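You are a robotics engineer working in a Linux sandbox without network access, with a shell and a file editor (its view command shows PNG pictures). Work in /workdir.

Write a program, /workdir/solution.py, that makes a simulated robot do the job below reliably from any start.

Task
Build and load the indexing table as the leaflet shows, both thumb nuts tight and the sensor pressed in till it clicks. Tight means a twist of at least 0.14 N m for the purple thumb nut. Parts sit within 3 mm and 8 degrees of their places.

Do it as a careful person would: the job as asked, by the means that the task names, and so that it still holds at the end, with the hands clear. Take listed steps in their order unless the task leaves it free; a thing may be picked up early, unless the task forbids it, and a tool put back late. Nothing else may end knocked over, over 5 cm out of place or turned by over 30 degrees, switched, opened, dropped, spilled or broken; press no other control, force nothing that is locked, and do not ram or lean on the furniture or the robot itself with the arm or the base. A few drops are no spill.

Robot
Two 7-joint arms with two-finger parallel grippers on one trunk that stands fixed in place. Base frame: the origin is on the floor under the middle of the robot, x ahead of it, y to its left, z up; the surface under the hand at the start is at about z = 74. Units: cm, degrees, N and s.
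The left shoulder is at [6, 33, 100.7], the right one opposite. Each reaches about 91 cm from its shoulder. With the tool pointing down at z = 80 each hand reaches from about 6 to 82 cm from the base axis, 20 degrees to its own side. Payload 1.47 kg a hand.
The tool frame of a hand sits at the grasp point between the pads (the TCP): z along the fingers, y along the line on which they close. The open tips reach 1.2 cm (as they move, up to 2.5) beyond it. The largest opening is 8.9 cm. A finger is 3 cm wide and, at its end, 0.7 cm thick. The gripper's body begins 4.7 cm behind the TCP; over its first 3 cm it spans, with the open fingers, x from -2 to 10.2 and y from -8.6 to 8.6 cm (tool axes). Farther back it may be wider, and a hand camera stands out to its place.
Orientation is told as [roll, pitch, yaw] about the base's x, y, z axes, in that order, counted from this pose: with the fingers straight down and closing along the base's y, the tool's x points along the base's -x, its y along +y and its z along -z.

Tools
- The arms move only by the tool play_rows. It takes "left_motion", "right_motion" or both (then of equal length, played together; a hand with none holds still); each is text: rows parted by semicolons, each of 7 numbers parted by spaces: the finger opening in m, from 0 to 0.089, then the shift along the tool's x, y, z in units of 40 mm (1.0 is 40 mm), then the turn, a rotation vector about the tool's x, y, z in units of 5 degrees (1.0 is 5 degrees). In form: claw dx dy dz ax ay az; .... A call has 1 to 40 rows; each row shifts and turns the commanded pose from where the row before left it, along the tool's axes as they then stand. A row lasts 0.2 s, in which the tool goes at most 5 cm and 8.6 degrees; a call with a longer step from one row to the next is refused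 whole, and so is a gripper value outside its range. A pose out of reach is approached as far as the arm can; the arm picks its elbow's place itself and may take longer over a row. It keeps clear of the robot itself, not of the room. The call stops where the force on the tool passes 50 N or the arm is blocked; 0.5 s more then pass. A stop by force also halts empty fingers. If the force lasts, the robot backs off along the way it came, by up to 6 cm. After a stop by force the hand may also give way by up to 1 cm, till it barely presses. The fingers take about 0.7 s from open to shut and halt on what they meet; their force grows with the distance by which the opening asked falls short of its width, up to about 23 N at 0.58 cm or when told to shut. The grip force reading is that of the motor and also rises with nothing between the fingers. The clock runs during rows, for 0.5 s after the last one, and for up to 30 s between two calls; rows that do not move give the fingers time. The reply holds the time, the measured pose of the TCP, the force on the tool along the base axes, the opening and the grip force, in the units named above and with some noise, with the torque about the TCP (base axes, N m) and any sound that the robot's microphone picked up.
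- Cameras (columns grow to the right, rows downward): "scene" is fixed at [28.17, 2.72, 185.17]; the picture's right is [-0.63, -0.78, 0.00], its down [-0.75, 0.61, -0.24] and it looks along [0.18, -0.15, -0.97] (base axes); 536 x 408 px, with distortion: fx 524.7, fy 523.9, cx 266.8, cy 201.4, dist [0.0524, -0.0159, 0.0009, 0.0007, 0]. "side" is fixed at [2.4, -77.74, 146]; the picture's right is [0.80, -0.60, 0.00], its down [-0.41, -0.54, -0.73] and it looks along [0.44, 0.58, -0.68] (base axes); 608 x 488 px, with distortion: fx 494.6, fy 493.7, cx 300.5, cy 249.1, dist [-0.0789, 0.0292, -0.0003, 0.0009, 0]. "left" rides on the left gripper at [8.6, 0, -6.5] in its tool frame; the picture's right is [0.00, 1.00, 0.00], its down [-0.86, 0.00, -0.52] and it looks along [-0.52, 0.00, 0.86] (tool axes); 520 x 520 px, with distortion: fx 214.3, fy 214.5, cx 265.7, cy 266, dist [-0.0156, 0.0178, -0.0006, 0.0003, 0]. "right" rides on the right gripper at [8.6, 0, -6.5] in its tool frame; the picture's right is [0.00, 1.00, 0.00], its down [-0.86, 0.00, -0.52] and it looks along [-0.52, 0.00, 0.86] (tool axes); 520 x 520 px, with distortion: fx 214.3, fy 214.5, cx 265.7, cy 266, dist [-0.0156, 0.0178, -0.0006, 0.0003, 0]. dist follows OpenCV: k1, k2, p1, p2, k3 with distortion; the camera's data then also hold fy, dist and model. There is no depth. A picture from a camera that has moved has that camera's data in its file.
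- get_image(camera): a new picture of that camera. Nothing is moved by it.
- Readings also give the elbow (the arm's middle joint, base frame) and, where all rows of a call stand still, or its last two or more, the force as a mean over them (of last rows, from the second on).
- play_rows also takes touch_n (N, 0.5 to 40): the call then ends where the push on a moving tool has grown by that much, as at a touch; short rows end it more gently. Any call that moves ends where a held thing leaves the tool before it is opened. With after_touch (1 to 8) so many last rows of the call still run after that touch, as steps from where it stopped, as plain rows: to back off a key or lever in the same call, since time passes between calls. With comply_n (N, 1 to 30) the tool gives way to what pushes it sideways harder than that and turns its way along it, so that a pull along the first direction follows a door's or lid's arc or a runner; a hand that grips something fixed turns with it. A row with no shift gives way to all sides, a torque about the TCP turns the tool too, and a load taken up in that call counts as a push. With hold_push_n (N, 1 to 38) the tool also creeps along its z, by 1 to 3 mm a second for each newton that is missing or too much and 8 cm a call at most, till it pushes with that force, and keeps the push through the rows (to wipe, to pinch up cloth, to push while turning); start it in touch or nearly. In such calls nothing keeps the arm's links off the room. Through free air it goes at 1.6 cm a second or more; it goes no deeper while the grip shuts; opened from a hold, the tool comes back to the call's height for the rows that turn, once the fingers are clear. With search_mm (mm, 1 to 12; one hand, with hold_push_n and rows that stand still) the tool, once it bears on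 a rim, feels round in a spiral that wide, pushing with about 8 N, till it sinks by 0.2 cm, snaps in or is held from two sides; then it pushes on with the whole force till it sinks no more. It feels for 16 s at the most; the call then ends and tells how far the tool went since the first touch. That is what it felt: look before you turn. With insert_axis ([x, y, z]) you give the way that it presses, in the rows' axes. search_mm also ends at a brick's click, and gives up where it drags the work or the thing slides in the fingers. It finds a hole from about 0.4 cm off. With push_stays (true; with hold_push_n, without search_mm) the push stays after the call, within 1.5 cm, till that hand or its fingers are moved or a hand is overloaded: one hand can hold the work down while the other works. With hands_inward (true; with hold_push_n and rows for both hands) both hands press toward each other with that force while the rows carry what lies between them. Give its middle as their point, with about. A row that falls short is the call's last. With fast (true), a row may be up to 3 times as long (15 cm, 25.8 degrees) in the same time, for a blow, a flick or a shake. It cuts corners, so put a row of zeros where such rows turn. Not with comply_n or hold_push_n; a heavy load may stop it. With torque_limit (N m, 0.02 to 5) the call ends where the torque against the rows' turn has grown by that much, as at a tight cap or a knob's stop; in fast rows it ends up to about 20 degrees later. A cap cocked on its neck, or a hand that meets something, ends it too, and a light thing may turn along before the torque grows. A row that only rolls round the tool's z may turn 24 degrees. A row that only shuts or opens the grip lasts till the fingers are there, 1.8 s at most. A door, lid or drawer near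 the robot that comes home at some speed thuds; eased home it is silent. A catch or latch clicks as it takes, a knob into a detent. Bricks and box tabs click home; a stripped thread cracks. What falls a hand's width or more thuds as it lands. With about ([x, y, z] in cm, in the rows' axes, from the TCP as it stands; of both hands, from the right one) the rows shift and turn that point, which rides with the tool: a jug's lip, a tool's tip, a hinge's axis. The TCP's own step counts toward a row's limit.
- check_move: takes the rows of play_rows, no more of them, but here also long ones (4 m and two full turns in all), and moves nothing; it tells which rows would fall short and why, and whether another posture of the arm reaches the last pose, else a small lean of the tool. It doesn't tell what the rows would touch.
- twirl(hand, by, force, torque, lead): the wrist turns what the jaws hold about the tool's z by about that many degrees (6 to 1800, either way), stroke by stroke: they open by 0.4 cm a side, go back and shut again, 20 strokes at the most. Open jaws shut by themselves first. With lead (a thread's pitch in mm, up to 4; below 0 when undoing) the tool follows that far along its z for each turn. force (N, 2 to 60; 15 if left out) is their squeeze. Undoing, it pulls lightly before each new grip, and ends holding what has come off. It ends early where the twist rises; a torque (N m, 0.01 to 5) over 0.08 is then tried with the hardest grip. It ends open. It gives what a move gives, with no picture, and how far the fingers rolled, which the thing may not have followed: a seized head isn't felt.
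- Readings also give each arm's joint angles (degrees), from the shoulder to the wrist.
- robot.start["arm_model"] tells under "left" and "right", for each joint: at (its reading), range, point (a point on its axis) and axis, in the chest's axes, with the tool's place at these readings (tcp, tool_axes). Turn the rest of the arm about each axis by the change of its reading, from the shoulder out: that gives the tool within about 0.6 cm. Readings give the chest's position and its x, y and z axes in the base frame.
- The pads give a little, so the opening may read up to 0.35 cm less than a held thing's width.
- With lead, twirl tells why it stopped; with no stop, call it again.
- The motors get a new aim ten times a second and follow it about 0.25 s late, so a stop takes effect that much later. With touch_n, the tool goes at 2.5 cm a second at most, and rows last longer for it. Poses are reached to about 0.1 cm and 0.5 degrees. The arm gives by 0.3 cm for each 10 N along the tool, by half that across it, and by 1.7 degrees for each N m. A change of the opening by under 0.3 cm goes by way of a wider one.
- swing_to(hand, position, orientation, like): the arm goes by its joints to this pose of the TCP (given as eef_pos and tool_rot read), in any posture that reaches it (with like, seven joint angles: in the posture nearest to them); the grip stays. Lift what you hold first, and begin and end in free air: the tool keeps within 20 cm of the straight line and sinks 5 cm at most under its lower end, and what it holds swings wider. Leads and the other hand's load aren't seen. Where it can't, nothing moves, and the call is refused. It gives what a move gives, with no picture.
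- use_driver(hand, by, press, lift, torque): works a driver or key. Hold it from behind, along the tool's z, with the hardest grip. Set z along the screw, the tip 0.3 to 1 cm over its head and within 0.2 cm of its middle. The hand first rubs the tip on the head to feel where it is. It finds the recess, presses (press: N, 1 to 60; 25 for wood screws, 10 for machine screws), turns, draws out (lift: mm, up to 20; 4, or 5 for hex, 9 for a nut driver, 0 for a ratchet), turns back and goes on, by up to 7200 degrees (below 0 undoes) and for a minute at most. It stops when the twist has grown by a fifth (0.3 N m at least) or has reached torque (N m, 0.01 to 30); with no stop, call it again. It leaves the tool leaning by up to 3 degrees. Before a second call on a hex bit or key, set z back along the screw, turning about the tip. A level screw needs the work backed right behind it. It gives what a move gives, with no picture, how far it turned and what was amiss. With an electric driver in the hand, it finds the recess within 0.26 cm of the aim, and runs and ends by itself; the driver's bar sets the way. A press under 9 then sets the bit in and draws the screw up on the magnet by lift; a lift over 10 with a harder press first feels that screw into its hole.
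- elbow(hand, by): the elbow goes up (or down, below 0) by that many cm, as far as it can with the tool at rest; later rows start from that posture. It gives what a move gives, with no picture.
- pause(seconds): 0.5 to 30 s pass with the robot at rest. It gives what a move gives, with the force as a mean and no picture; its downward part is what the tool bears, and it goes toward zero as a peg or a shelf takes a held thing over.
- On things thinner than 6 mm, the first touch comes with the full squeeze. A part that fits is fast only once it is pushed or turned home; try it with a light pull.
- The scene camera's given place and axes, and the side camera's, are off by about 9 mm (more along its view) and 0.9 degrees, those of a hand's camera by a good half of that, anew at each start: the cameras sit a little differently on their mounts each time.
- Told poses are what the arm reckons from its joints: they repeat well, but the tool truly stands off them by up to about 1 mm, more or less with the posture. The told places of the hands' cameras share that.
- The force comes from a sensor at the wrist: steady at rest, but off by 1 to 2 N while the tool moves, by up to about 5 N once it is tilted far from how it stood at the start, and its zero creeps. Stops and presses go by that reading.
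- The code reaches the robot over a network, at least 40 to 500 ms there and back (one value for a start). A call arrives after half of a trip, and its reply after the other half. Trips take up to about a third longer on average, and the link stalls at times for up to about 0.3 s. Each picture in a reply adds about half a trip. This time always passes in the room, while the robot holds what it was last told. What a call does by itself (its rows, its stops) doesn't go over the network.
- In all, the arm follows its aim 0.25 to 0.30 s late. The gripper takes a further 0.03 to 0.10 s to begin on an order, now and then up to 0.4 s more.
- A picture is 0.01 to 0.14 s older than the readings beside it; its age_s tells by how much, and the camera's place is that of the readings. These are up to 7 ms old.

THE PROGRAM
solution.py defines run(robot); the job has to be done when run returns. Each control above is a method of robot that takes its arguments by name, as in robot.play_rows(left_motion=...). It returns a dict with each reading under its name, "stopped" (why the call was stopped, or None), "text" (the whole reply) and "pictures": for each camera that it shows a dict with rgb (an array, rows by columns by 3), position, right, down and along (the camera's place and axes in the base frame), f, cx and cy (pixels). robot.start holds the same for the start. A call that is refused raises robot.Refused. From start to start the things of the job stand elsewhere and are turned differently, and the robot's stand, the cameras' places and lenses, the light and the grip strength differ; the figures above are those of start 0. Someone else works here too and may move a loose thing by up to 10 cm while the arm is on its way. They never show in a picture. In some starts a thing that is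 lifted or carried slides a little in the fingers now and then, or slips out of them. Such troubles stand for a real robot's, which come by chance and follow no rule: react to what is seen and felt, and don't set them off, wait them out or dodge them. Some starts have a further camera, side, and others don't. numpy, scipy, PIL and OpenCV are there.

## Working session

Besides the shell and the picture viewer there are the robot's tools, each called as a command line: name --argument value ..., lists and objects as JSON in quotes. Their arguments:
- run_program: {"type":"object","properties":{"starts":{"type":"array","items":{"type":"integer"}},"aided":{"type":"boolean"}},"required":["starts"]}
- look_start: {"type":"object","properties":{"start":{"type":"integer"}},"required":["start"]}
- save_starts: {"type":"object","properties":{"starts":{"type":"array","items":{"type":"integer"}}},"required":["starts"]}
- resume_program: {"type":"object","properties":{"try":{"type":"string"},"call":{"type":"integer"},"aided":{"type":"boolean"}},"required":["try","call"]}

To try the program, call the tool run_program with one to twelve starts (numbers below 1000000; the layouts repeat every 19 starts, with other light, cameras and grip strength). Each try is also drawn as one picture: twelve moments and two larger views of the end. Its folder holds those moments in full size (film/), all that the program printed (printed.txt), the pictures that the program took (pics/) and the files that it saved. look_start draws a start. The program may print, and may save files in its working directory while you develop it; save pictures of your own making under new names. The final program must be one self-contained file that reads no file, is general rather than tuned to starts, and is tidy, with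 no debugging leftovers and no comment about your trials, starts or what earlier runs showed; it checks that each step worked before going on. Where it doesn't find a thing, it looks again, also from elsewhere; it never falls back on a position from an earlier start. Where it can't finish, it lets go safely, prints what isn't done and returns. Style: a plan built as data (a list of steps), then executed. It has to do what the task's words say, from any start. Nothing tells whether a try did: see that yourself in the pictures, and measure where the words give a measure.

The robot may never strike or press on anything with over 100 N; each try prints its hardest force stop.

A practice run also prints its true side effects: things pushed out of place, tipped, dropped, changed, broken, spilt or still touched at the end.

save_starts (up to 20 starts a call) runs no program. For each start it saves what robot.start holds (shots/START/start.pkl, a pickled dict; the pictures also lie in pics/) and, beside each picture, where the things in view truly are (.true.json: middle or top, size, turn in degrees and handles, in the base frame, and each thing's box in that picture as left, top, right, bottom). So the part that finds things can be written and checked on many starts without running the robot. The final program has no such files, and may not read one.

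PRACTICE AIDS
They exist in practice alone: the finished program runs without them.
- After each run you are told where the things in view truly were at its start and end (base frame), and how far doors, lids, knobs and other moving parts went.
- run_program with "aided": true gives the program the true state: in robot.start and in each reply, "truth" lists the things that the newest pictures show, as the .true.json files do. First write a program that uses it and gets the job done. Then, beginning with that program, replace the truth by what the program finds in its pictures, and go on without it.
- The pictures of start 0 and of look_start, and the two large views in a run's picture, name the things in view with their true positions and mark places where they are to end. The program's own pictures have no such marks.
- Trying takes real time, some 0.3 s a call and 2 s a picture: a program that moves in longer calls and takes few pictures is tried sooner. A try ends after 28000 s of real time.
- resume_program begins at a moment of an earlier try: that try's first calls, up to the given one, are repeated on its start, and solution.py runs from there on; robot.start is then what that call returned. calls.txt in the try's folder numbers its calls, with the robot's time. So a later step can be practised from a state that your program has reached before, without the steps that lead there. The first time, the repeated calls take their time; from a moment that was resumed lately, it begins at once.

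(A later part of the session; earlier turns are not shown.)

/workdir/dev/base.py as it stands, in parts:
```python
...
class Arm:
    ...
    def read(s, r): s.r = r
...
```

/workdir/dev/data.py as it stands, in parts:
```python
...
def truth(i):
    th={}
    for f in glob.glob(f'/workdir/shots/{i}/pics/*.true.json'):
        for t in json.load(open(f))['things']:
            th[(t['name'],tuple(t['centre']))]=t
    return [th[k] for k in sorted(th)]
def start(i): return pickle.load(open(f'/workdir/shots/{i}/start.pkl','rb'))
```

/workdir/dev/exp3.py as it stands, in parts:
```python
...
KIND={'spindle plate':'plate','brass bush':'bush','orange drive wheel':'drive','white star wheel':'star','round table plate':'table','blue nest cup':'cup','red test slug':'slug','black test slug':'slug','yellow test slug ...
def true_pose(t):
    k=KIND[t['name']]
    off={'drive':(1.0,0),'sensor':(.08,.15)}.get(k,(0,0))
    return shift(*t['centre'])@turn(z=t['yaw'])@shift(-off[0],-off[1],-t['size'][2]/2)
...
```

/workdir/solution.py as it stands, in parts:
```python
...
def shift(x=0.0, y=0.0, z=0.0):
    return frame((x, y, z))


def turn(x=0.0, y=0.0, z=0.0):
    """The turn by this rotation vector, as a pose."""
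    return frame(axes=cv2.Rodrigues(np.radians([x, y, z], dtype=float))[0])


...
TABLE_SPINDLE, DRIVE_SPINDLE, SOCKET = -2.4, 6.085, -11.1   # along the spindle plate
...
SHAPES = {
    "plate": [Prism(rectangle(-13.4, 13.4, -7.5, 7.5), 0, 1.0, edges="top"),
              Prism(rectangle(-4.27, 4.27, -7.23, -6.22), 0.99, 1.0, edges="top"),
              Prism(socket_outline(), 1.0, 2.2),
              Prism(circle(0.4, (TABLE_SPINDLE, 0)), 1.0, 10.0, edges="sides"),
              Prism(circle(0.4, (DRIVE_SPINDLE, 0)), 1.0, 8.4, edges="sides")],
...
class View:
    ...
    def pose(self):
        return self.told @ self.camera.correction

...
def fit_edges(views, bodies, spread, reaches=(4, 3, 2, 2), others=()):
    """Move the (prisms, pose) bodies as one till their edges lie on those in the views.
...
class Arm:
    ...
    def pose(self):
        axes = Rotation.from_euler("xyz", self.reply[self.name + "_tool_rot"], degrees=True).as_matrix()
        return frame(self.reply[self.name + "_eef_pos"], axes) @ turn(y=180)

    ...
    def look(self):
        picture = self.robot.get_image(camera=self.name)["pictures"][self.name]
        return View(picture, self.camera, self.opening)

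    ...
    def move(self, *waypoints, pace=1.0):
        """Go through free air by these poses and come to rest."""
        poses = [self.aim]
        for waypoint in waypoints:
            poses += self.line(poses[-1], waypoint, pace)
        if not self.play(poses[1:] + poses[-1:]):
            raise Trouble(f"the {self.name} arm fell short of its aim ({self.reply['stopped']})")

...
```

```bash
cd /workdir; cat dev/lib.py dev/data.py dev/ba2.py dev/exp3.py dev/exp2.py dev/mont.py
```

```text
import glob,pickle,json,sys,time
for f in sorted(glob.glob('/workdir/src/*.py')): exec(compile(open(f).read(),f,'exec'))
np.set_printoptions(precision=2,suppress=True,linewidth=170)
def overlay(view,bodies,centre,w=60,out=400,others=()):
    x,y=view.project(np.array(centre,float)); s=out/(2*w)
    M=np.array([[s,0,out/2-s*x],[0,s,out/2-s*y]])
    im=cv2.warpAffine(view.rgb[:,:,::-1].copy(),M,(out,out),flags=cv2.INTER_CUBIC)
    for i,(pr,pose) in enumerate(bodies):
        e=match_edges(view,pr,pose,2,[b for j,b in enumerate(bodies) if j!=i]+list(others))
        if not len(e.points): continue
        for p,o,wt in zip(view.project(e.points),e.offsets,e.weights):
            q=M@np.r_[p,1]; cv2.circle(im,(int(q[0]*16),int(q[1]*16)),16,(0,255,0) if abs(o)<1 and wt>.3 else (0,0,255),-1,cv2.LINE_AA,4)
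    return im[::-1,::-1].copy()
def grid(ims,cols,name='/tmp/a.png'):
    ims=list(ims)
    while len(ims)%cols: ims.append(ims[0]*0)
    cv2.imwrite(name,np.vstack([np.hstack(ims[i:i+cols]) for i in range(0,len(ims),cols)]))
KIND={'spindle plate':'plate','brass bush':'bush','orange drive wheel':'drive','white star wheel':'star','round table plate':'table','blue nest cup':'cup','red test slug':'slug','black test slug':'slug','yellow test slug':'slug','purple thumb nut':'nut','green-headed sensor':'sensor'}
def true_pose(t):
    k=KIND[t['name']]
    off={'drive':(1.0,0),'sensor':(.08,.15)}.get(k,(0,0))
    return shift(*t['centre'])@turn(z=t['yaw'])@shift(-off[0],-off[1],-t['size'][2]/2)
import pickle, json, glob
def truth(i):
    th={}
    for f in glob.glob(f'/workdir/shots/{i}/pics/*.true.json'):
        for t in json.load(open(f))['things']:
            th[(t['name'],tuple(t['centre']))]=t
    return [th[k] for k in sorted(th)]
def start(i): return pickle.load(open(f'/workdir/shots/{i}/start.pkl','rb'))
from lib import *
import data
def okpx(v,pts):
    px=v.project(pts); return (px[:,1]<300)|((abs(px[:,0]-265)<60)&(px[:,1]<450))
def ba(V,B,cams,reaches,far=32):
  for reach in reaches:
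    n=12+6*len(B); rows=[];off=[];w=[]
    for v in V:
        ci=0 if v.camera is cams['left'] else 6
        for i,(pr,pose) in enumerate(B):
            if np.linalg.norm(pose[:3,3]-v.eye)>far+(10 if pr is SHAPES['plate'] else 0) or not v.in_frame(v.project(pose[:3,3])): continue
            e=match_edges(v,pr,pose,reach)
            if not len(e.points): continue
            r=np.zeros((len(e.points),n)); r[:,12+6*i:18+6*i]=motion_rows(e,pose[:3,3])
            m=-motion_rows(e,v.eye); R=v.pose[:3,:3]; r[:,ci:ci+6]=np.c_[m[:,:3]@R,m[:,3:]@R]
            rows.append(r);off.append(e.offsets);w.append(e.weights*okpx(v,e.points))
    rows=np.concatenate(rows);off=np.concatenate(off);w=np.concatenate(w)
    stiff=np.tile([300,300,300,30,30,30.],n//6)*(1 if reach>4 else .05); stiff[15::6]=stiff[16::6]=1e6
    stiff[14::6]=1e8
    st=solve_robustly(rows,off,w,max(reach/3,.7),stiff,np.zeros(n))
    for ci,c in((0,'left'),(6,'right')): cams[c].correction=cams[c].correction@shift(*st[ci:ci+3])@turn(*st[ci+3:ci+6])
    for i,b in enumerate(B): b[1]=nudged(b[1],b[1][:3,3],st[12+6*i:18+6*i])
  print(round(np.median(abs(off[w>.5])),3),[(c.correction[:3,3],rotation_vector(c.correction)) for c in cams.values()])
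def load(n,mode='cam'):
    S=pickle.load(open(f'/workdir/runs/007_start{n}/shots.pkl' if n!=8 else '/workdir/runs/006_start8/shots.pkl','rb'))
    cams={'left':Camera(),'right':Camera()}
    V=[View(s,cams[s['arm']],s['width']) for s in S]
    for v,s in zip(V,S):
        if mode!='cam': v.told=s[mode]@CAMERA_MOUNT
    T=[t for t in data.truth(n) if t['tilt']==0]
    B=[[SHAPES[KIND[t['name']]],true_pose(t)] for t in T]
    for b in B: b[1][2,3]=75.2 if b[1][2,3]>74.6 else 74
    ba(V,B,cams,(10,8,6,4,3,2,2,2))
    return S,V,T,B,cams
if __name__=='__main__':
  for n in (0,7):
    for mode in('cam','pose','aim'): print(n,mode,end=' '); S,V,T,B,cams=load(n,mode)
  S,V,T,B,cams=load(0)
  ims=[]
  for v,s,ax in zip(V[-3:],S[-3:],(1,1,0)):
    P=s['other'][0]; a,z=np.meshgrid(np.arange(-12,12,.05),np.arange(-22,4,.05))
    L=np.zeros(a.shape+(3,)); L[...,ax]=a; L[...,2]=z
    im=(255*(sample(v.rgb,v.project(apply(P,L)))[:,:,::-1]/255)**.6).astype('u1').copy()
    for k in range(-12,12,2): cv2.line(im,((k+12)*20,0),((k+12)*20,520),(0,200,255) if k else (0,0,255),1)
    for k in range(-22,4,2): cv2.line(im,(0,(k+22)*20),(480,(k+22)*20),(0,200,255) if k else (0,0,255),1)
    ims.append(im)
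  grid(ims,3)
import pickle,time
np.set_printoptions(precision=2,suppress=True,linewidth=170)
KIND={'spindle plate':'plate','brass bush':'bush','orange drive wheel':'drive','white star wheel':'star','round table plate':'table','blue nest cup':'cup','red test slug':'slug','black test slug':'slug','yellow test slug':'slug','purple thumb nut':'nut','green-headed sensor':'sensor'}
def true_pose(t):
    k=KIND[t['name']]
    off={'drive':(1.0,0),'sensor':(.08,.15)}.get(k,(0,0))
    return shift(*t['centre'])@turn(z=t['yaw'])@shift(-off[0],-off[1],-t['size'][2]/2)
def okpx(v,pts):
    px=v.project(pts); return (px[:,1]<300)|((abs(px[:,0]-265)<60)&(px[:,1]<450))
def ba(V,B,cams,reaches,far=32):
  for reach in reaches:
    n=12+6*len(B); rows=[];off=[];w=[]
    for v in V:
        ci=0 if v.camera is cams['left'] else 6
        for i,(pr,pose) in enumerate(B):
            if np.linalg.norm(pose[:3,3]-v.eye)>far+(10 if pr is SHAPES['plate'] else 0) or not v.in_frame(v.project(pose[:3,3])): continue
            e=match_edges(v,pr,pose,reach)
            if not len(e.points): continue
            r=np.zeros((len(e.points),n)); r[:,12+6*i:18+6*i]=motion_rows(e,pose[:3,3])
            m=-motion_rows(e,v.eye); R=v.pose[:3,:3]; r[:,ci:ci+6]=np.c_[m[:,:3]@R,m[:,3:]@R]
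            rows.append(r);off.append(e.offsets);w.append(e.weights*okpx(v,e.points))
    rows=np.concatenate(rows);off=np.concatenate(off);w=np.concatenate(w)
    stiff=np.tile([300,300,300,30,30,30.],n//6)*(1 if reach>4 else .05); stiff[15::6]=stiff[16::6]=1e6
    stiff[14::6]=1e8
    st=solve_robustly(rows,off,w,max(reach/3,.7),stiff,np.zeros(n))
    for ci,c in((0,'left'),(6,'right')): cams[c].correction=cams[c].correction@shift(*st[ci:ci+3])@turn(*st[ci+3:ci+6])
    for i,b in enumerate(B): b[1]=nudged(b[1],b[1][:3,3],st[12+6*i:18+6*i])
  print(round(np.median(abs(off[w>.5])),3),[(c.correction[:3,3],rotation_vector(c.correction)) for c in cams.values()])
def aimed(target,heading,lean,dist):
    P=hand_pose((0,0,0),heading,lean); C=P@CAMERA_MOUNT
    return shift(*(np.array(target)-C[:3,2]*dist-C[:3,3]))@P
def extra(A):
    return ' | '.join(l for l in A.reply['text'].split('\n') if not l.startswith(('left_','right_','chest','left joints','right joints')))
def run(robot):
    t0=time.time()
    L,R=arms=[Arm(robot,'left'),Arm(robot,'right')]
    def park(A): return hand_pose((25,60*A.side,108),55*A.side)
    T=robot.start['truth']; c=np.array([t for t in T if 'spindle' in t['name']][0]['centre'])-[0,0,4]
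    for A in arms: A.swing(park(A))
    V=[]
    for A in arms:
        s=A.side; out=bearing(c-A.chain.shoulder); A.swing(hand_pose((45,12*s,104),-20*s))
        for h,l,d in((-20,0,30),(-135,-15,28),(135,28,25),(80,-20,28)):
            P=aimed(c,out+h*s,l,d)
            for k in range(20):
                if A.chain.solve(P)[1][0]>8: break
                P=shift(*-unit((c-A.chain.shoulder)*[1,1,0])*1.5)@P
            A.move(P); V.append(A.look())
        if A is L: A.swing(park(A))
    B=[[SHAPES[KIND[t['name']]],true_pose(t)] for t in T]
    for b in B: b[1][2,3]=75.2 if b[1][2,3]>74.6 else 74
    ba(V,B,{'left':L.camera,'right':R.camera},(10,8,6,4,3,2,2),40)
    plate=[b[1] for b in B if b[0] is SHAPES['plate']][0]
    W=dict(bush=(2.16,.3),drive=(2.8,2.3),star=(3.0,1.8),table=(3,1.1),nut=(2.5,.3),cup=(3.7,1.0),slug=(3,1.45),sensor=(2.94,6.8))
    plan=[('bush',R,(TABLE_SPINDLE,0,1),10),('bush',R,(DRIVE_SPINDLE,0,1),8.5),('drive',L,(DRIVE_SPINDLE,0,2.6),8.5),('star',L,(TABLE_SPINDLE,0,2.6),10),('round',R,(TABLE_SPINDLE,0,6),10),
      ('nut',R,(TABLE_SPINDLE,0,8.6),10),('nut',R,(DRIVE_SPINDLE,0,7.1),8.5),('cup',R,(TABLE_SPINDLE-4.2,0,6.1),6.8),('cup',R,(TABLE_SPINDLE,4.2,6.1),6.8),('red',R,(TABLE_SPINDLE-4.2,0,7.1),8.4),('sensor',R,(SOCKET,0,1),2.2)]
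    cur=R; used=set(); built=[]
    for name,A,loc,mouth in plan:
        i=[i for i,t in enumerate(T) if name in t['name'] and i not in used][0]; used.add(i); kind=KIND[T[i]['name']]; pr,pose=B[i]
        print('==',name,round(time.time()-t0))
        if A is not cur:
            cur.move(hand_pose((45,cur.side*10-8,104),cur.lean_and_heading(cur.aim)[1])); cur.swing(park(cur)); A.swing(hand_pose((45,12*A.side,104),-20*A.side)); cur=A
        w,tz=W[kind]; best=None
        for h in range(0,360,180 if kind=='sensor' else 15):
            g=hand_pose((0,0,tz+tip_reach(w)),h)
            for sy in {'drive':[0],'sensor':[0],'star':[0,90,180,270],'table':[0,90,180,270],'cup':[-h+90*(loc[1]!=0),180-h+90*(loc[1]!=0)],'slug':[-h,180-h]}.get(kind,range(0,360,60)):
                q,room=A.chain.solve([pose@g,plate@shift(*loc)@turn(z=sy)@g]); sc=-abs(q[:,6]).max()-(500 if (pose@g@CAMERA_MOUNT)[0,3]>62 else 0)
                if best is None or sc>best[0]: best=sc,g,sy
        _,g,sy=best; G=pose@g; hi=lambda P,z:shift(z=z-P[2,3])@P
        A.claw=w+2; A.move(hi(A.aim,93),hi(G@shift(x=-6),93)); v1=A.look(); A.move(shift(z=5)@G); v2=A.look()
        p2,sup=fit_edges([v1,v2],[(pr,pose)],[.5,.5,.2,.1,.1,5],(6,4,3,2,2)); print('loose',(p2-pose)[:3,3],round(sup,2)); pose=p2; G=pose@g
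        A.move(shift(z=4)@G,G); g=inverse(pose)@A.pose; A.grip(w-1); print('width',A.opening,A.reply[A.name+'_finger_force'])
        seat=shift(*loc)@turn(z=sy); held=inverse(g); held[1,3]=0
        H=plate@shift(z=mouth-loc[2]+1.2)@seat@inverse(held); top=87+g[2,3]
        A.move(hi(A.aim,top),hi(H,top),H); v=A.look()
        h2,sup=fit_edges([v],[(pr,v.tool@held)],[.1,.1,.05,.5,.5,2]); print('held',(inverse(v.tool)@h2-held)[:3,3],rotation_vector(inverse(v.tool)@h2@inverse(held)),round(sup,2)); held=inverse(v.tool)@h2
        p2,sup=fit_edges([v],[(SHAPES['plate'],plate)],[.3,.3,.1,.02,.02,1],others=[(pr,h2)]+[(a,plate@b) for a,b in built]); print('plate',(p2-plate)[:3,3],round(yaw_of(p2),2),round(sup,2)); plate=p2
        F=plate@seat@inverse(held)
        A.move(shift(z=mouth-loc[2]+.5)@F); f0=A.force
        def rep(tag):
            e=inverse(plate@seat)@A.pose@held; print(tag,e[:3,3],A.force-f0,A.opening,extra(A))
        rep('above')
        end=max(-.3,mouth+75.2+.4-4.7-F[2,3]) if kind=='bush' else -.3
        A.play(A.line(A.aim,shift(z=end)@F,.07),touch_n=4); rep('touch')
        z=(inverse(plate@seat)@A.pose@held)[2,3]
        if kind=='sensor' or (z>end+.5 and kind!='nut'):
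            A.play([A.aim]*5,hold_push_n=25 if kind=='sensor' else 8,search_mm=3); rep('search')
        if kind=='nut':
            A.look()
            for k in range(4):
                A.reply=robot.twirl(hand=A.name,by=1800,force=20,torque=.2,lead=1.25); A.aim=A.pose; rep('twirl')
                if 'twist' in A.reply['text']: break
        A.look(); A.grip(w+.8); A.move(hi(A.aim,92)); v=A.look()
        p2,sup=fit_edges([v],[(pr,plate@seat)],[.2,.2,.3,.5,.5,3],others=[(SHAPES['plate'],plate)]+[(a,plate@b) for a,b in built]); print('seated',(inverse(plate)@p2)[:3,3],round(yaw_of(inverse(plate)@p2),1),round(sup,2))
        built.append((pr,seat))
    cur.move(hi(cur.aim,104)); cur.swing(park(cur))
import pickle,time
np.set_printoptions(precision=2,suppress=True,linewidth=170)
def aimed(target,heading,lean,dist):
    P=hand_pose((0,0,0),heading,lean); C=P@CAMERA_MOUNT
    return shift(*(np.array(target)-C[:3,2]*dist-C[:3,3]))@P
def run(robot):
    t0=time.time(); shots=[]
    arms=[Arm(robot,'left'),Arm(robot,'right')]
    def shot(A,tag):
        r=robot.get_image(camera=A.name); pic=dict(r['pictures'][A.name]); pic.update(tag=tag,arm=A.name,width=A.opening,truth=r.get('truth'),aim=A.aim,pose=A.pose,other=[(a.pose,a.opening) for a in arms if a is not A][0]); shots.append(pic)
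        return r
    for A in arms:
        pic=dict(robot.start['pictures'][A.name]); pic.update(tag='start',arm=A.name,width=A.opening,truth=robot.start['truth'],aim=A.aim,pose=A.pose); shots.append(pic)
    def park(A): return hand_pose((25,60*A.side,108),55*A.side)
    def go(A,*P):
        try: A.move(*P)
        except Trouble as e: print(e,A.joints,A.chain.solve(P[-1]))
    T=robot.start['truth']; c=np.array([t for t in T if 'spindle' in t['name']][0]['centre'])-[0,0,4]
    for A in arms: A.swing(park(A))
    for A in arms:
        s=A.side
        for i,(x,y,h) in enumerate(((50,36,90),(42,30,150),(50,20,-90))):
            P=hand_pose((x,y*s-8,106),h*s)
            A.swing(P); shot(A,'survey')
        out=bearing(c-A.chain.shoulder)
        for h,l,d in((-20,0,30),(-135,-15,28),(135,28,25),(80,-20,28)):
            P=aimed(c,out+h*s,l,d)
            for k in range(20):
                if A.chain.solve(P)[1][0]>8: break
                P=shift(*-unit((c-A.chain.shoulder)*[1,1,0])*1.5)@P
            go(A,P); shot(A,'calib')
        seen=set()
        for t in sorted(T,key=lambda t:t['centre'][1]*s):
            p=np.array(t['centre'])
            if 'spindle' in t['name']: continue
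            ds=[np.linalg.norm((p-a.chain.shoulder)[:2]) for a in arms]
            if arms[int(np.argmin([abs(d-48) for d in ds]))] is not A: continue
            if (t['name'],t['foot_top_z'][0]) in seen: continue
            seen.add((t['name'],t['foot_top_z'][0]))
            out=bearing(p-A.chain.shoulder); h=out+(120*s if p[0]>45 else 60*s)
            P=hand_pose((p[0],p[1],max(t['foot_top_z'][1]+6,88.5)),h)
            P1=shift(z=3)@P@shift(x=-8)
            go(A,shift(z=max(0,93-A.aim[2,3]))@A.aim,P1); shot(A,'close '+t['name'])
            go(A,P); shot(A,'close '+t['name'])
        go(A,hand_pose((45,20*s,104),60*s)); A.swing(park(A))
    if abs(c[0]-52.3)<.06 and abs(c[1]+11.4)<.06:
        L,R=arms
        print(robot.check_move(left_motion='0.08 1 0 0 0 0 0')['text'])
        L.swing(aimed((45,-12,108),90,-55,30)@shift(z=0))
        for h,o in((90,8.89),(90,2.5),(0,2.5)):
            R.swing(hand_pose((45,-12,100),h)); R.grip(o); shot(L,'gripper')
    pickle.dump(shots,open('shots.pkl','wb')); print(time.time()-t0,len(shots))
import sys,cv2,numpy as np
# usage: mont.py out cols scale rot files...
out,cols,sc,rot=sys.argv[1],int(sys.argv[2]),float(sys.argv[3]),int(sys.argv[4])
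ims=[]
for f in sys.argv[5:]:
    im=cv2.imread(f)
    if rot: im=im[::-1,::-1].copy()
    im=cv2.resize(im,None,fx=sc,fy=sc,interpolation=cv2.INTER_CUBIC if sc>1 else cv2.INTER_AREA)
    if ims and im.shape!=ims[0].shape: im=cv2.resize(im,ims[0].shape[1::-1])
    cv2.putText(im,f.split('/')[-1][:-4],(3,14),0,.5,(0,255,255),1)
    ims.append(im)
while len(ims)%cols: ims.append(ims[0]*0)
cv2.imwrite(out,np.vstack([np.hstack(ims[i:i+cols]) for i in range(0,len(ims),cols)]))
```

```bash
cd /workdir/dev; python -c "
import data
for n in (5,18):
    print(n)
    for t in data.truth(n): print('  ',t['name'],t['centre'],t['yaw'],t['tilt'],t['foot_top_z'])
"
```

```text
5
   black test slug [37.8, -20.1, 76.4] -103.0 0 [75.2, 77.6]
   blue nest cup [25.3, -24.8, 76.3] -3.0 0 [75.2, 77.5]
   blue nest cup [26.7, -15.3, 76.3] 85.0 0 [75.2, 77.5]
   blue nest cup [29.0, -2.0, 76.3] 179.0 0 [75.2, 77.5]
   blue nest cup [34.5, -36.6, 76.3] -107.0 0 [75.2, 77.5]
   brass bush [34.8, -10.4, 76.0] 8.0 0 [75.2, 76.8]
   brass bush [40.4, 27.2, 76.0] 4.0 0 [75.2, 76.8]
   green-headed sensor [43.2, -17.8, 79.8] 53.0 0 [75.2, 84.4]
   orange drive wheel [52.4, 35.7, 77.4] -144.0 0 [75.2, 79.7]
   purple thumb nut [28.6, -7.4, 75.9] 40.0 0 [75.2, 76.7]
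   purple thumb nut [30.9, 27.7, 75.9] 86.0 0 [75.2, 76.7]
   red test slug [30.6, -27.4, 76.4] -117.0 0 [75.2, 77.6]
   round table plate [47.9, -34.4, 76.5] 18.0 0 [75.2, 77.8]
   spindle plate [49.1, 0.0, 80.2] 97.0 0 [75.2, 85.2]
   white star wheel [32.8, 39.0, 77.3] 12.0 0 [75.2, 79.4]
   yellow test slug [34.1, -1.5, 76.4] -167.0 0 [75.2, 77.6]
18
   black test slug [66.0, -24.6, 75.2] -111.0 0 [74.0, 76.4]
   blue nest cup [38.1, -46.8, 76.3] 1.0 0 [75.2, 77.5]
   blue nest cup [38.4, -22.0, 76.3] -33.0 0 [75.2, 77.5]
   blue nest cup [46.7, -23.7, 76.3] -1.0 0 [75.2, 77.5]
   blue nest cup [55.4, -18.1, 76.3] 81.0 0 [75.2, 77.5]
   brass bush [62.8, -7.8, 76.0] -95.0 0 [75.2, 76.8]
   brass bush [67.7, 19.7, 74.8] -22.0 0 [74.0, 75.6]
   green-headed sensor [32.8, -37.2, 79.8] 4.0 0 [75.2, 84.4]
   orange drive wheel [60.6, 30.4, 77.4] 153.0 0 [75.2, 79.7]
   purple thumb nut [54.7, 13.1, 75.9] 161.0 0 [75.2, 76.7]
   purple thumb nut [56.9, 19.7, 75.9] -59.0 0 [75.2, 76.7]
   red test slug [42.1, -34.3, 76.4] -149.0 0 [75.2, 77.6]
   round table plate [56.3, -39.7, 76.5] -90.0 0 [75.2, 77.8]
   spindle plate [46.0, -4.7, 80.2] -10.0 0 [75.2, 85.2]
   white star wheel [38.4, 24.0, 77.3] 128.0 0 [75.2, 79.3]
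   yellow test slug [34.1, 11.6, 76.4] 135.0 0 [75.2, 77.6]
```

run_program --starts '[5,18]' --aided true

```text
start 5: the program crashed; ended at 172 s after 73 calls; force stops 0; side effects: none; picture: runs/009_start5/film.png
truly, at the start (base frame, cm): spindle plate middle [49.1, 0.0, 80.2], turned 97.0 degrees; brass bush middle [40.4, 27.2, 76.0], turned 4.0 degrees; brass bush middle [34.8, -10.4, 76.0], turned 8.0 degrees; orange drive wheel middle [52.4, 35.7, 77.4], turned -144.0 degrees; white star wheel middle [32.8, 39.0, 77.3], turned 12.0 degrees; round table plate middle [47.9, -34.4, 76.5], turned 18.0 degrees; blue nest cup middle [29.0, -2.0, 76.3], turned 179.0 degrees; blue nest cup middle [34.5, -36.6, 76.3], turned -107.0 degrees; blue nest cup middle [25.3, -24.8, 76.3], turned -3.0 degrees; blue nest cup middle [26.7, -15.3, 76.3], turned 85.0 degrees; red test slug middle [30.6, -27.4, 76.4], turned -117.0 degrees; black test slug middle [37.8, -20.1, 76.4], turned -103.0 degrees; yellow test slug middle [34.1, -1.5, 76.4], turned -167.0 degrees; purple thumb nut middle [28.6, -7.4, 75.9], turned 40.0 degrees; purple thumb nut middle [30.9, 27.7, 75.9], turned 86.0 degrees; green-headed sensor middle [43.2, -17.8, 79.8], turned 53.0 degrees
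truly, at the end (base frame, cm): spindle plate middle [49.1, 0.0, 80.2], turned 97.0 degrees; brass bush middle [49.4, -2.4, 77.2], turned -29.0 degrees; brass bush middle [48.4, 6.0, 77.2], turned 38.0 degrees; orange drive wheel middle [48.2, 7.0, 80.2], turned 97.0 degrees; white star wheel middle [32.8, 40.5, 77.0], turned 18.0 degrees; round table plate middle [47.9, -34.4, 76.5], turned 18.0 degrees; blue nest cup middle [29.0, -2.0, 76.3], turned 179.0 degrees; blue nest cup middle [34.5, -36.6, 76.3], turned -107.0 degrees; blue nest cup middle [25.3, -24.8, 76.3], turned -3.0 degrees; blue nest cup middle [26.7, -15.3, 76.3], turned 85.0 degrees; red test slug middle [30.6, -27.4, 76.4], turned -117.0 degrees; black test slug middle [37.8, -20.1, 76.4], turned -103.0 degrees; yellow test slug middle [34.1, -1.5, 76.4], turned -167.0 degrees; purple thumb nut middle [28.6, -7.4, 75.9], turned 40.0 degrees; purple thumb nut middle [30.9, 27.7, 75.9], turned 86.0 degrees; green-headed sensor middle [43.2, -17.8, 79.8], turned 53.0 degrees
0.367 [(array([-0.26, -0.22,  0.  ]), array([0.14, 0.49, 0.12])), (array([-0.26,  0.36,  0.36]), array([-0.65,  0.23,  0.33]))]
== bush 100
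loose [-0.11 -0.02  0.01] 0.9
width 2.16 27.0
held [-0.06 -0.05  0.02] [-0.06 -0.   -0.01] 0.81
plate [-0.01  0.03  0.06] 97.09 0.75
above [-0.03  0.04  9.6 ] [0. 0. 0.] 2.16 time_s: 80.5
touch [-0.01  0.    2.01] [-0.7  0.5  0.1] 2.16 time_s: 86.8
seated [-2.45 -0.08  1.03] -120.0 0.79
== bush 177
loose [ 0.04 -0.02  0.03] 0.87
width 2.2 25.4
held [-0.07 -0.05  0.04] [-0.05 -0.08  0.01] 0.72
plate [-0.04 -0.08  0.05] 96.89 0.7
above [ 0.13 -0.03  8.14] [0. 0. 0.] 2.2 time_s: 108.5
touch [0.07 0.05 0.33] [-1.3  0.2  0.8] 2.2 time_s: 115.0
seated [ 6.12 -0.06  0.97] -60.0 0.84
== drive 250
loose [-0.01 -0.12 -0.05] 0.83
width 2.8 25.8
held [0.02 0.02 0.08] [-0.16 -0.12  0.06] 0.63
plate [-0.05  0.08 -0.07] 96.77 0.79
above [ 0.04 -0.02  6.34] [0. 0. 0.] 2.8 time_s: 147.6
touch [ 0.05 -0.03  0.  ] [0.3 0.1 1.2] 2.8 time_s: 153.1 | stopped in row 24 (left hand): the force on the tool changed by as much as was asked; the commanded pose now lies on the row's line, as far along as the tool got
seated [6.01 0.   2.58] 0.4 0.69
== star 318
loose [-0.02 -0.13 -0.06] 0.89
width 3.21 27.5
Traceback (most recent call last):
  File "solution.py", line 597, in run
    A.move(hi(A.aim,top),hi(H,top),H); v=A.look()
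    ~~~~~~^^^^^^^^^^^^^^^^^^^^^^^^^^^
  File "solution.py", line 511, in move
    raise Trouble(f"the {self.name} arm fell short of its aim ({self.reply['stopped']})")
<run_path>.Trouble: the left arm fell short of its aim (stopped in row 8 (left hand): the held thing left the tool; the commanded pose is now the measured one)

start 18: the program crashed; ended at 104 s after 36 calls; force stops 0; side effects: none; picture: runs/009_start18/film.png
truly, at the start (base frame, cm): spindle plate middle [46.0, -4.7, 80.2], turned -10.0 degrees; brass bush middle [62.8, -7.8, 76.0], turned -95.0 degrees; brass bush middle [67.7, 19.7, 74.8], turned -22.0 degrees; orange drive wheel middle [60.6, 30.4, 77.4], turned 153.0 degrees; white star wheel middle [38.4, 24.0, 77.3], turned 128.0 degrees; round table plate middle [56.3, -39.7, 76.5], turned -90.0 degrees; blue nest cup middle [38.4, -22.0, 76.3], turned -33.0 degrees; blue nest cup middle [38.1, -46.8, 76.3], turned 1.0 degrees; blue nest cup middle [46.7, -23.7, 76.3], turned -1.0 degrees; blue nest cup middle [55.4, -18.1, 76.3], turned 81.0 degrees; red test slug middle [42.1, -34.3, 76.4], turned -149.0 degrees; black test slug middle [66.0, -24.6, 75.2], turned -111.0 degrees; yellow test slug middle [34.1, 11.6, 76.4], turned 135.0 degrees; purple thumb nut middle [56.9, 19.7, 75.9], turned -59.0 degrees; purple thumb nut middle [54.7, 13.1, 75.9], turned 161.0 degrees; green-headed sensor middle [32.8, -37.2, 79.8], turned 4.0 degrees
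truly, at the end (base frame, cm): spindle plate middle [46.0, -4.7, 80.2], turned -10.0 degrees; brass bush middle [43.6, -4.3, 77.2], turned 174.0 degrees; brass bush middle [67.7, 19.7, 74.8], turned -22.0 degrees; orange drive wheel middle [60.6, 30.4, 77.4], turned 153.0 degrees; white star wheel middle [38.4, 24.0, 77.3], turned 128.0 degrees; round table plate middle [56.3, -39.7, 76.5], turned -90.0 degrees; blue nest cup middle [38.4, -22.0, 76.3], turned -33.0 degrees; blue nest cup middle [38.1, -46.8, 76.3], turned 1.0 degrees; blue nest cup middle [46.7, -23.7, 76.3], turned -1.0 degrees; blue nest cup middle [55.4, -18.1, 76.3], turned 81.0 degrees; red test slug middle [42.1, -34.3, 76.4], turned -149.0 degrees; black test slug middle [66.0, -24.6, 75.2], turned -111.0 degrees; yellow test slug middle [34.1, 11.6, 76.4], turned 135.0 degrees; purple thumb nut middle [56.9, 19.7, 75.9], turned -59.0 degrees; purple thumb nut middle [54.7, 13.1, 75.9], turned 161.0 degrees; green-headed sensor middle [32.8, -37.2, 79.8], turned 4.0 degrees
0.414 [(array([-0.31, -0.19, -0.21]), array([0.42, 0.15, 0.37])), (array([-0.05,  0.39,  0.09]), array([0.39, 0.46, 0.13]))]
== bush 97
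loose [0.01 0.1  0.03] 0.88
width 2.19 23.7
held [-0.1   0.04 -0.01] [ 0.15 -0.06 -0.02] 0.8
plate [-0.   -0.03  0.08] -9.63 0.87
above [0.04 0.   9.48] [0. 0. 0.] 2.19 time_s: 86.0
touch [0.   0.09 1.77] [-0.1 -0.1  0.1] 2.19 time_s: 92.4
seated [-2.38 -0.04  1.05] -179.9 0.92
== bush 172
Traceback (most recent call last):
  File "solution.py", line 592, in run
    A.claw=w+2; A.move(hi(A.aim,93),hi(G@shift(x=-6),93)); v1=A.look(); A.move(shift(z=5)@G); v2=A.look()
                ~~~~~~^^^^^^^^^^^^^^^^^^^^^^^^^^^^^^^^^^^
  File "solution.py", line 511, in move
    raise Trouble(f"the {self.name} arm fell short of its aim ({self.reply['stopped']})")
<run_path>.Trouble: the right arm fell short of its aim (None)
```

View /workdir/runs/009_start5/film.png

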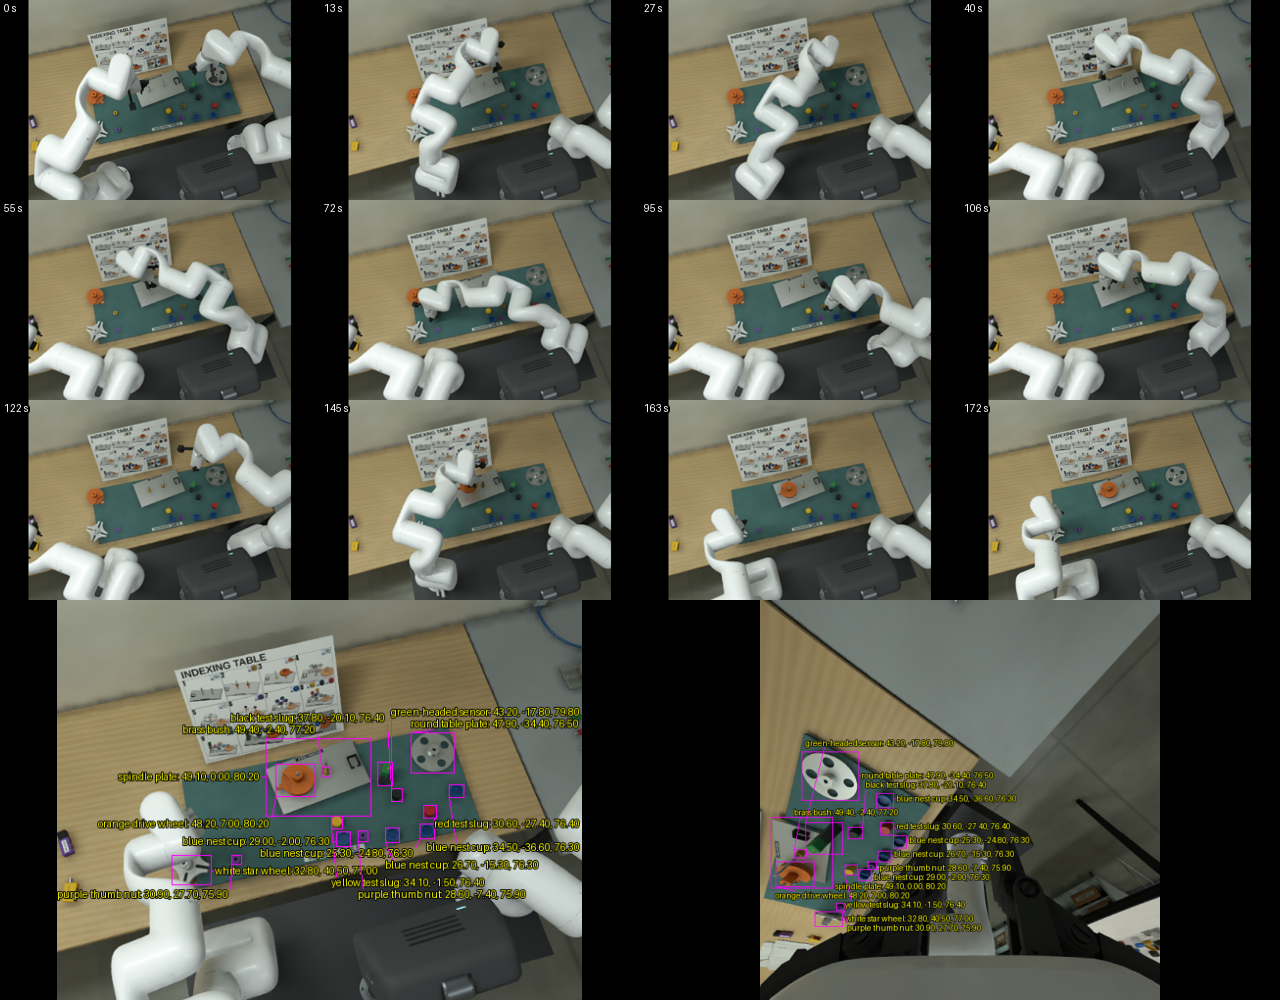

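```bash
cd /workdir/runs/009_start5; ls pics | grep png | tr '\n' ' '; tail -12 calls.txt | cut -c1-250; cd /workdir; python dev/mont.py /tmp/a.png 3 1 1 $(ls runs/009_start5/pics/*.png | tail -6)
```

```text
000_left.png 000_right.png 000_scene.png 000_side.png 007_left.png 010_left.png 013_left.png 015_left.png 021_right.png 024_right.png 027_right.png 029_right.png 032_right.png 034_right.png 040_right.png 044_right.png 047_right.png 050_right.png 052_right.png 058_right.png 062_right.png 065_right.png 072_left.png 074_left.png 079_left.png 083_left.png 086_left.png 089_left.png 091_left.png 62 153.1 s play_rows
63 153.4 s get_image
64 155.0 s play_rows
65 156.8 s play_rows
66 157.3 s get_image
67 162.5 s play_rows
68 162.8 s get_image
69 165.0 s play_rows
70 165.2 s get_image
71 167.6 s play_rows
72 169.3 s play_rows
73 171.6 s play_rows
```

View /tmp/a.png

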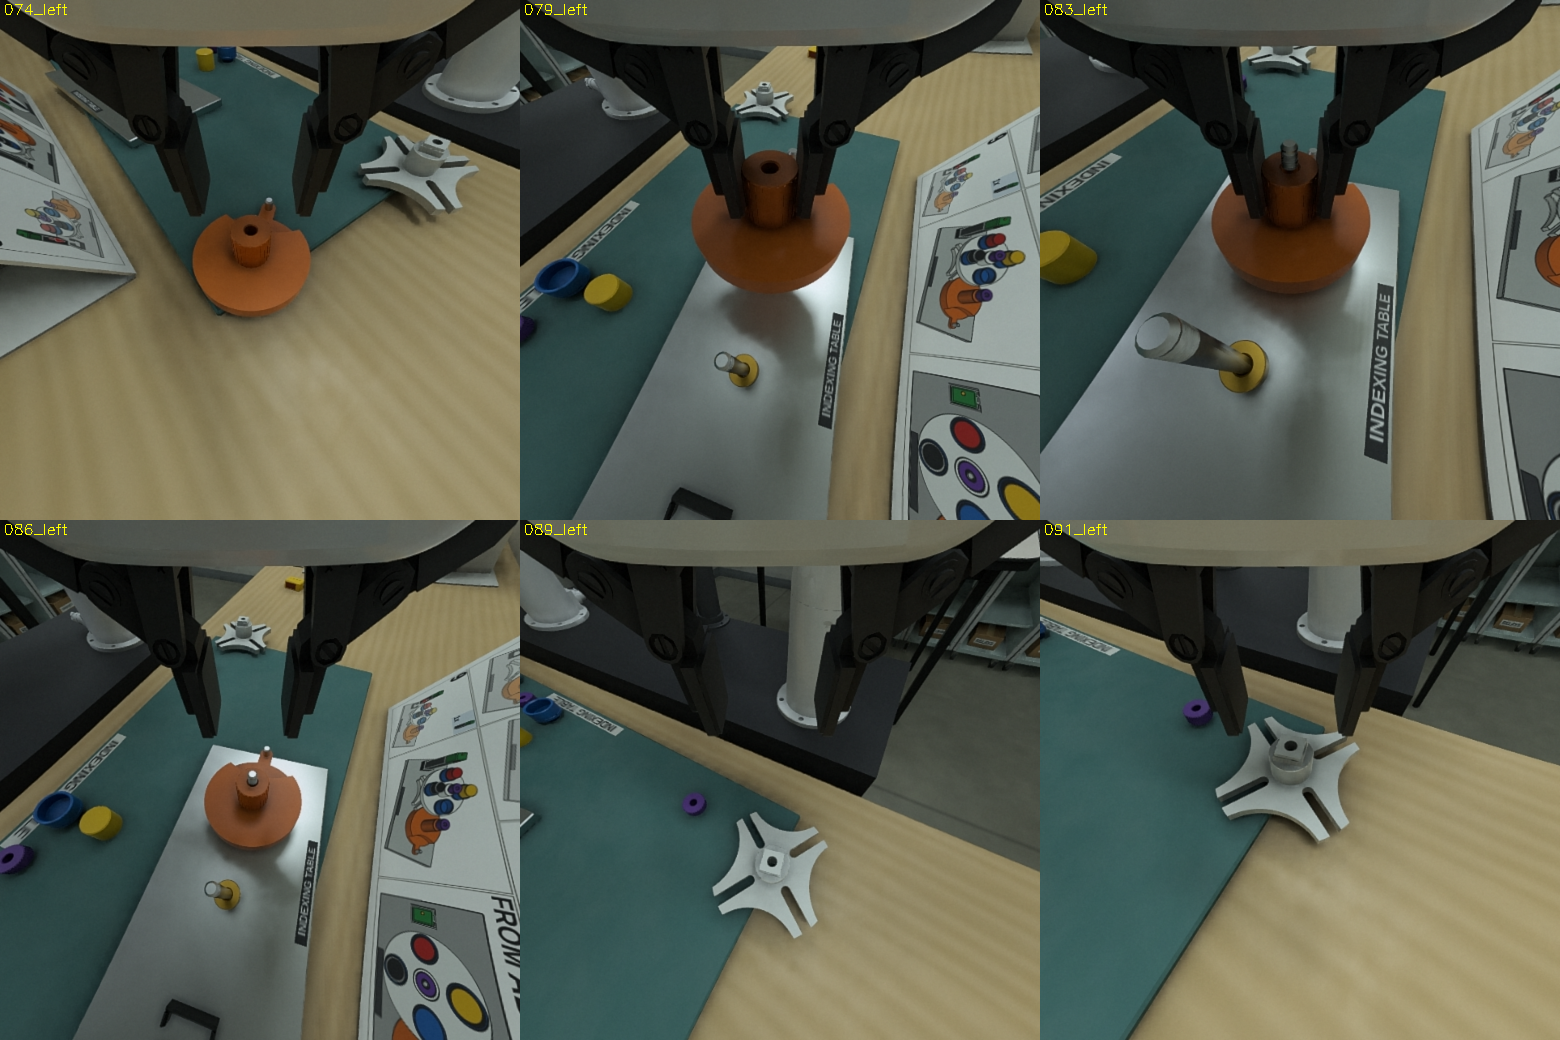

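```bash
cd /workdir; python -c "
import cv2,numpy as np
a=cv2.imread('runs/009_start5/pics/091_left.png')[::-1,::-1]; b=cv2.imread('runs/009_start5/pics/089_left.png')[::-1,::-1]
c=cv2.imread('runs/009_start5/pics/083_left.png')[::-1,::-1]
f=lambda im,x,y,w:cv2.resize(np.clip((im[y-w:y+w,x-w:x+w].astype(float)-60)*1.9,0,255).astype('u1'),(520,520),interpolation=cv2.INTER_CUBIC)
g=lambda im,x,y,w:cv2.resize(np.clip((im[y-w:y+w,x-w:x+w].astype(float))*1.6,0,255).astype('u1'),(520,520),interpolation=cv2.INTER_CUBIC)
cv2.imwrite('/tmp/a.png',np.hstack([f(a,250,245,40),f(b,251,343,30),g(c,160,345,70)]))
"
```

```text
(no output)
```

View /tmp/a.png

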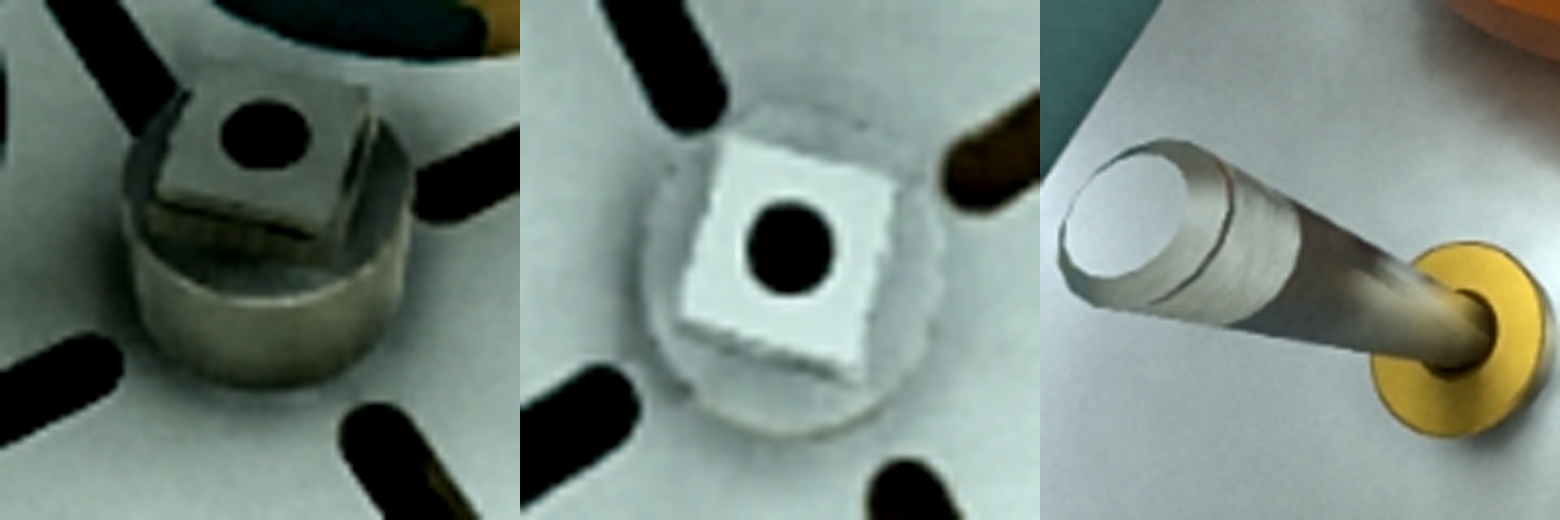

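```bash
cd /workdir/dev; python - <<'E'
import data
T=[{k:t[k] for k in('name','centre','yaw','size')} for t in data.truth(5)]
s=open('exp3.py').read()
a=s.index("    T=robot.start['truth']"); b=s.index("    plate=[b[1]")
s=s[:a]+f"""    T={T!r}
    L.camera.correction=shift(-.26,-.22,0)@turn(.14,.49,.12); R.camera.correction=shift(-.26,.36,.36)@turn(-.65,.23,.33)
    B=[[SHAPES[KIND[t['name']]],true_pose(t)] for t in T]
    for b in B: b[1][2,3]=75.2 if b[1][2,3]>74.6 else 74
"""+s[b:]
s=s.replace("cur=R; used=set(); built=[]","cur=L; used=set(); built=[(SHAPES['drive'],shift(DRIVE_SPINDLE,0,2.6))]; plan=plan[3:]")
s=s.replace("('nut',R,(DRIVE_SPINDLE,0,7.1)","('nut',R,(DRIVE_SPINDLE,0,7.1)")
s=s.replace("A.move(hi(A.aim,top),hi(H,top),H); v=A.look()","A.look(); A.move(hi(A.aim,top),hi(H,top),H); v=A.look()")
open('exp4.py','w').write(s)
E
cd ..; cat src/*.py dev/exp4.py > solution.py
```

```text
(no output)
```

resume_program --try "009_start5" --call 65

```text
start 5: the program crashed; ended at 172 s after 8 calls; force stops 0; side effects: none; picture: runs/010_start5/film.png
truly, at the start (base frame, cm): spindle plate middle [49.1, 0.0, 80.2], turned 97.0 degrees; brass bush middle [40.4, 27.2, 76.0], turned 4.0 degrees; brass bush middle [34.8, -10.4, 76.0], turned 8.0 degrees; orange drive wheel middle [52.4, 35.7, 77.4], turned -144.0 degrees; white star wheel middle [32.8, 39.0, 77.3], turned 12.0 degrees; round table plate middle [47.9, -34.4, 76.5], turned 18.0 degrees; blue nest cup middle [29.0, -2.0, 76.3], turned 179.0 degrees; blue nest cup middle [34.5, -36.6, 76.3], turned -107.0 degrees; blue nest cup middle [25.3, -24.8, 76.3], turned -3.0 degrees; blue nest cup middle [26.7, -15.3, 76.3], turned 85.0 degrees; red test slug middle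 [30.6, -27.4, 76.4], turned -117.0 degrees; black test slug middle [37.8, -20.1, 76.4], turned -103.0 degrees; yellow test slug middle [34.1, -1.5, 76.4], turned -167.0 degrees; purple thumb nut middle [28.6, -7.4, 75.9], turned 40.0 degrees; purple thumb nut middle [30.9, 27.7, 75.9], turned 86.0 degrees; green-headed sensor middle [43.2, -17.8, 79.8], turned 53.0 degrees
truly, at the end (base frame, cm): spindle plate middle [49.1, 0.0, 80.2], turned 97.0 degrees; brass bush middle [49.4, -2.4, 77.2], turned -29.0 degrees; brass bush middle [48.4, 6.0, 77.2], turned 38.0 degrees; orange drive wheel middle [48.2, 7.0, 80.2], turned 97.0 degrees; white star wheel middle [33.8, 38.4, 77.3], turned 20.0 degrees; round table plate middle [47.9, -34.4, 76.5], turned 18.0 degrees; blue nest cup middle [29.0, -2.0, 76.3], turned 179.0 degrees; blue nest cup middle [34.5, -36.6, 76.3], turned -107.0 degrees; blue nest cup middle [25.3, -24.8, 76.3], turned -3.0 degrees; blue nest cup middle [26.7, -15.3, 76.3], turned 85.0 degrees; red test slug middle [30.6, -27.4, 76.4], turned -117.0 degrees; black test slug middle [37.8, -20.1, 76.4], turned -103.0 degrees; yellow test slug middle [34.1, -1.5, 76.4], turned -167.0 degrees; purple thumb nut middle [28.6, -7.4, 75.9], turned 40.0 degrees; purple thumb nut middle [30.9, 27.7, 75.9], turned 86.0 degrees; green-headed sensor middle [43.2, -17.8, 79.8], turned 53.0 degrees
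== star 0
loose [-0.02 -0.16 -0.07] 0.89
width 3.21 27.6
Traceback (most recent call last):
  File "solution.py", line 586, in run
    A.look(); A.move(hi(A.aim,top),hi(H,top),H); v=A.look()
              ~~~~~~^^^^^^^^^^^^^^^^^^^^^^^^^^^
  File "solution.py", line 511, in move
    raise Trouble(f"the {self.name} arm fell short of its aim ({self.reply['stopped']})")
<run_path>.Trouble: the left arm fell short of its aim (stopped in row 8 (left hand): the held thing left the tool; the commanded pose is now the measured one)
```

```bash
cd /workdir/dev; python - <<'E'
s=open('exp4.py').read()
a=s.index("        A.claw=w+2"); b=s.index("        h2,sup=fit_edges([v],[(pr,v.tool@held)]")
body=s[a:b]
body=body.replace("A.look(); A.move(hi(A.aim,top),hi(H,top),H); v=A.look()","try: A.move(hi(A.aim,top),hi(H,top),H); v=A.look(); break\n        except Trouble as e: print(e,A.opening,A.pose[:3,3]); G=pose@g")
body=body.replace("p2,sup=fit_edges([v1,v2],[(pr,pose)],[.5,.5,.2,.1,.1,5],(6,4,3,2,2))","p2,sup=max((fit_edges([v1,v2],[(pr,shift(x,y)@pose)],[.5,.5,.2,3 if tries else .1,3 if tries else .1,5],(10,6,4,3,2,2)) for x in ((-1,0,1) if tries else (0,)) for y in ((-1,0,1) if tries else (0,))),key=lambda r:r[1])")
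s=s[:a]+"        for tries in range(3):\n"+''.join('    '+l+'\n' for l in body.splitlines())+s[b:]
s=s.replace("star=(3.0,1.8)","star=(3.2,1.8)")
open('exp4.py','w').write(s)
E
cd ..; cat src/*.py dev/exp4.py > solution.py
```

```text
(no output)
```

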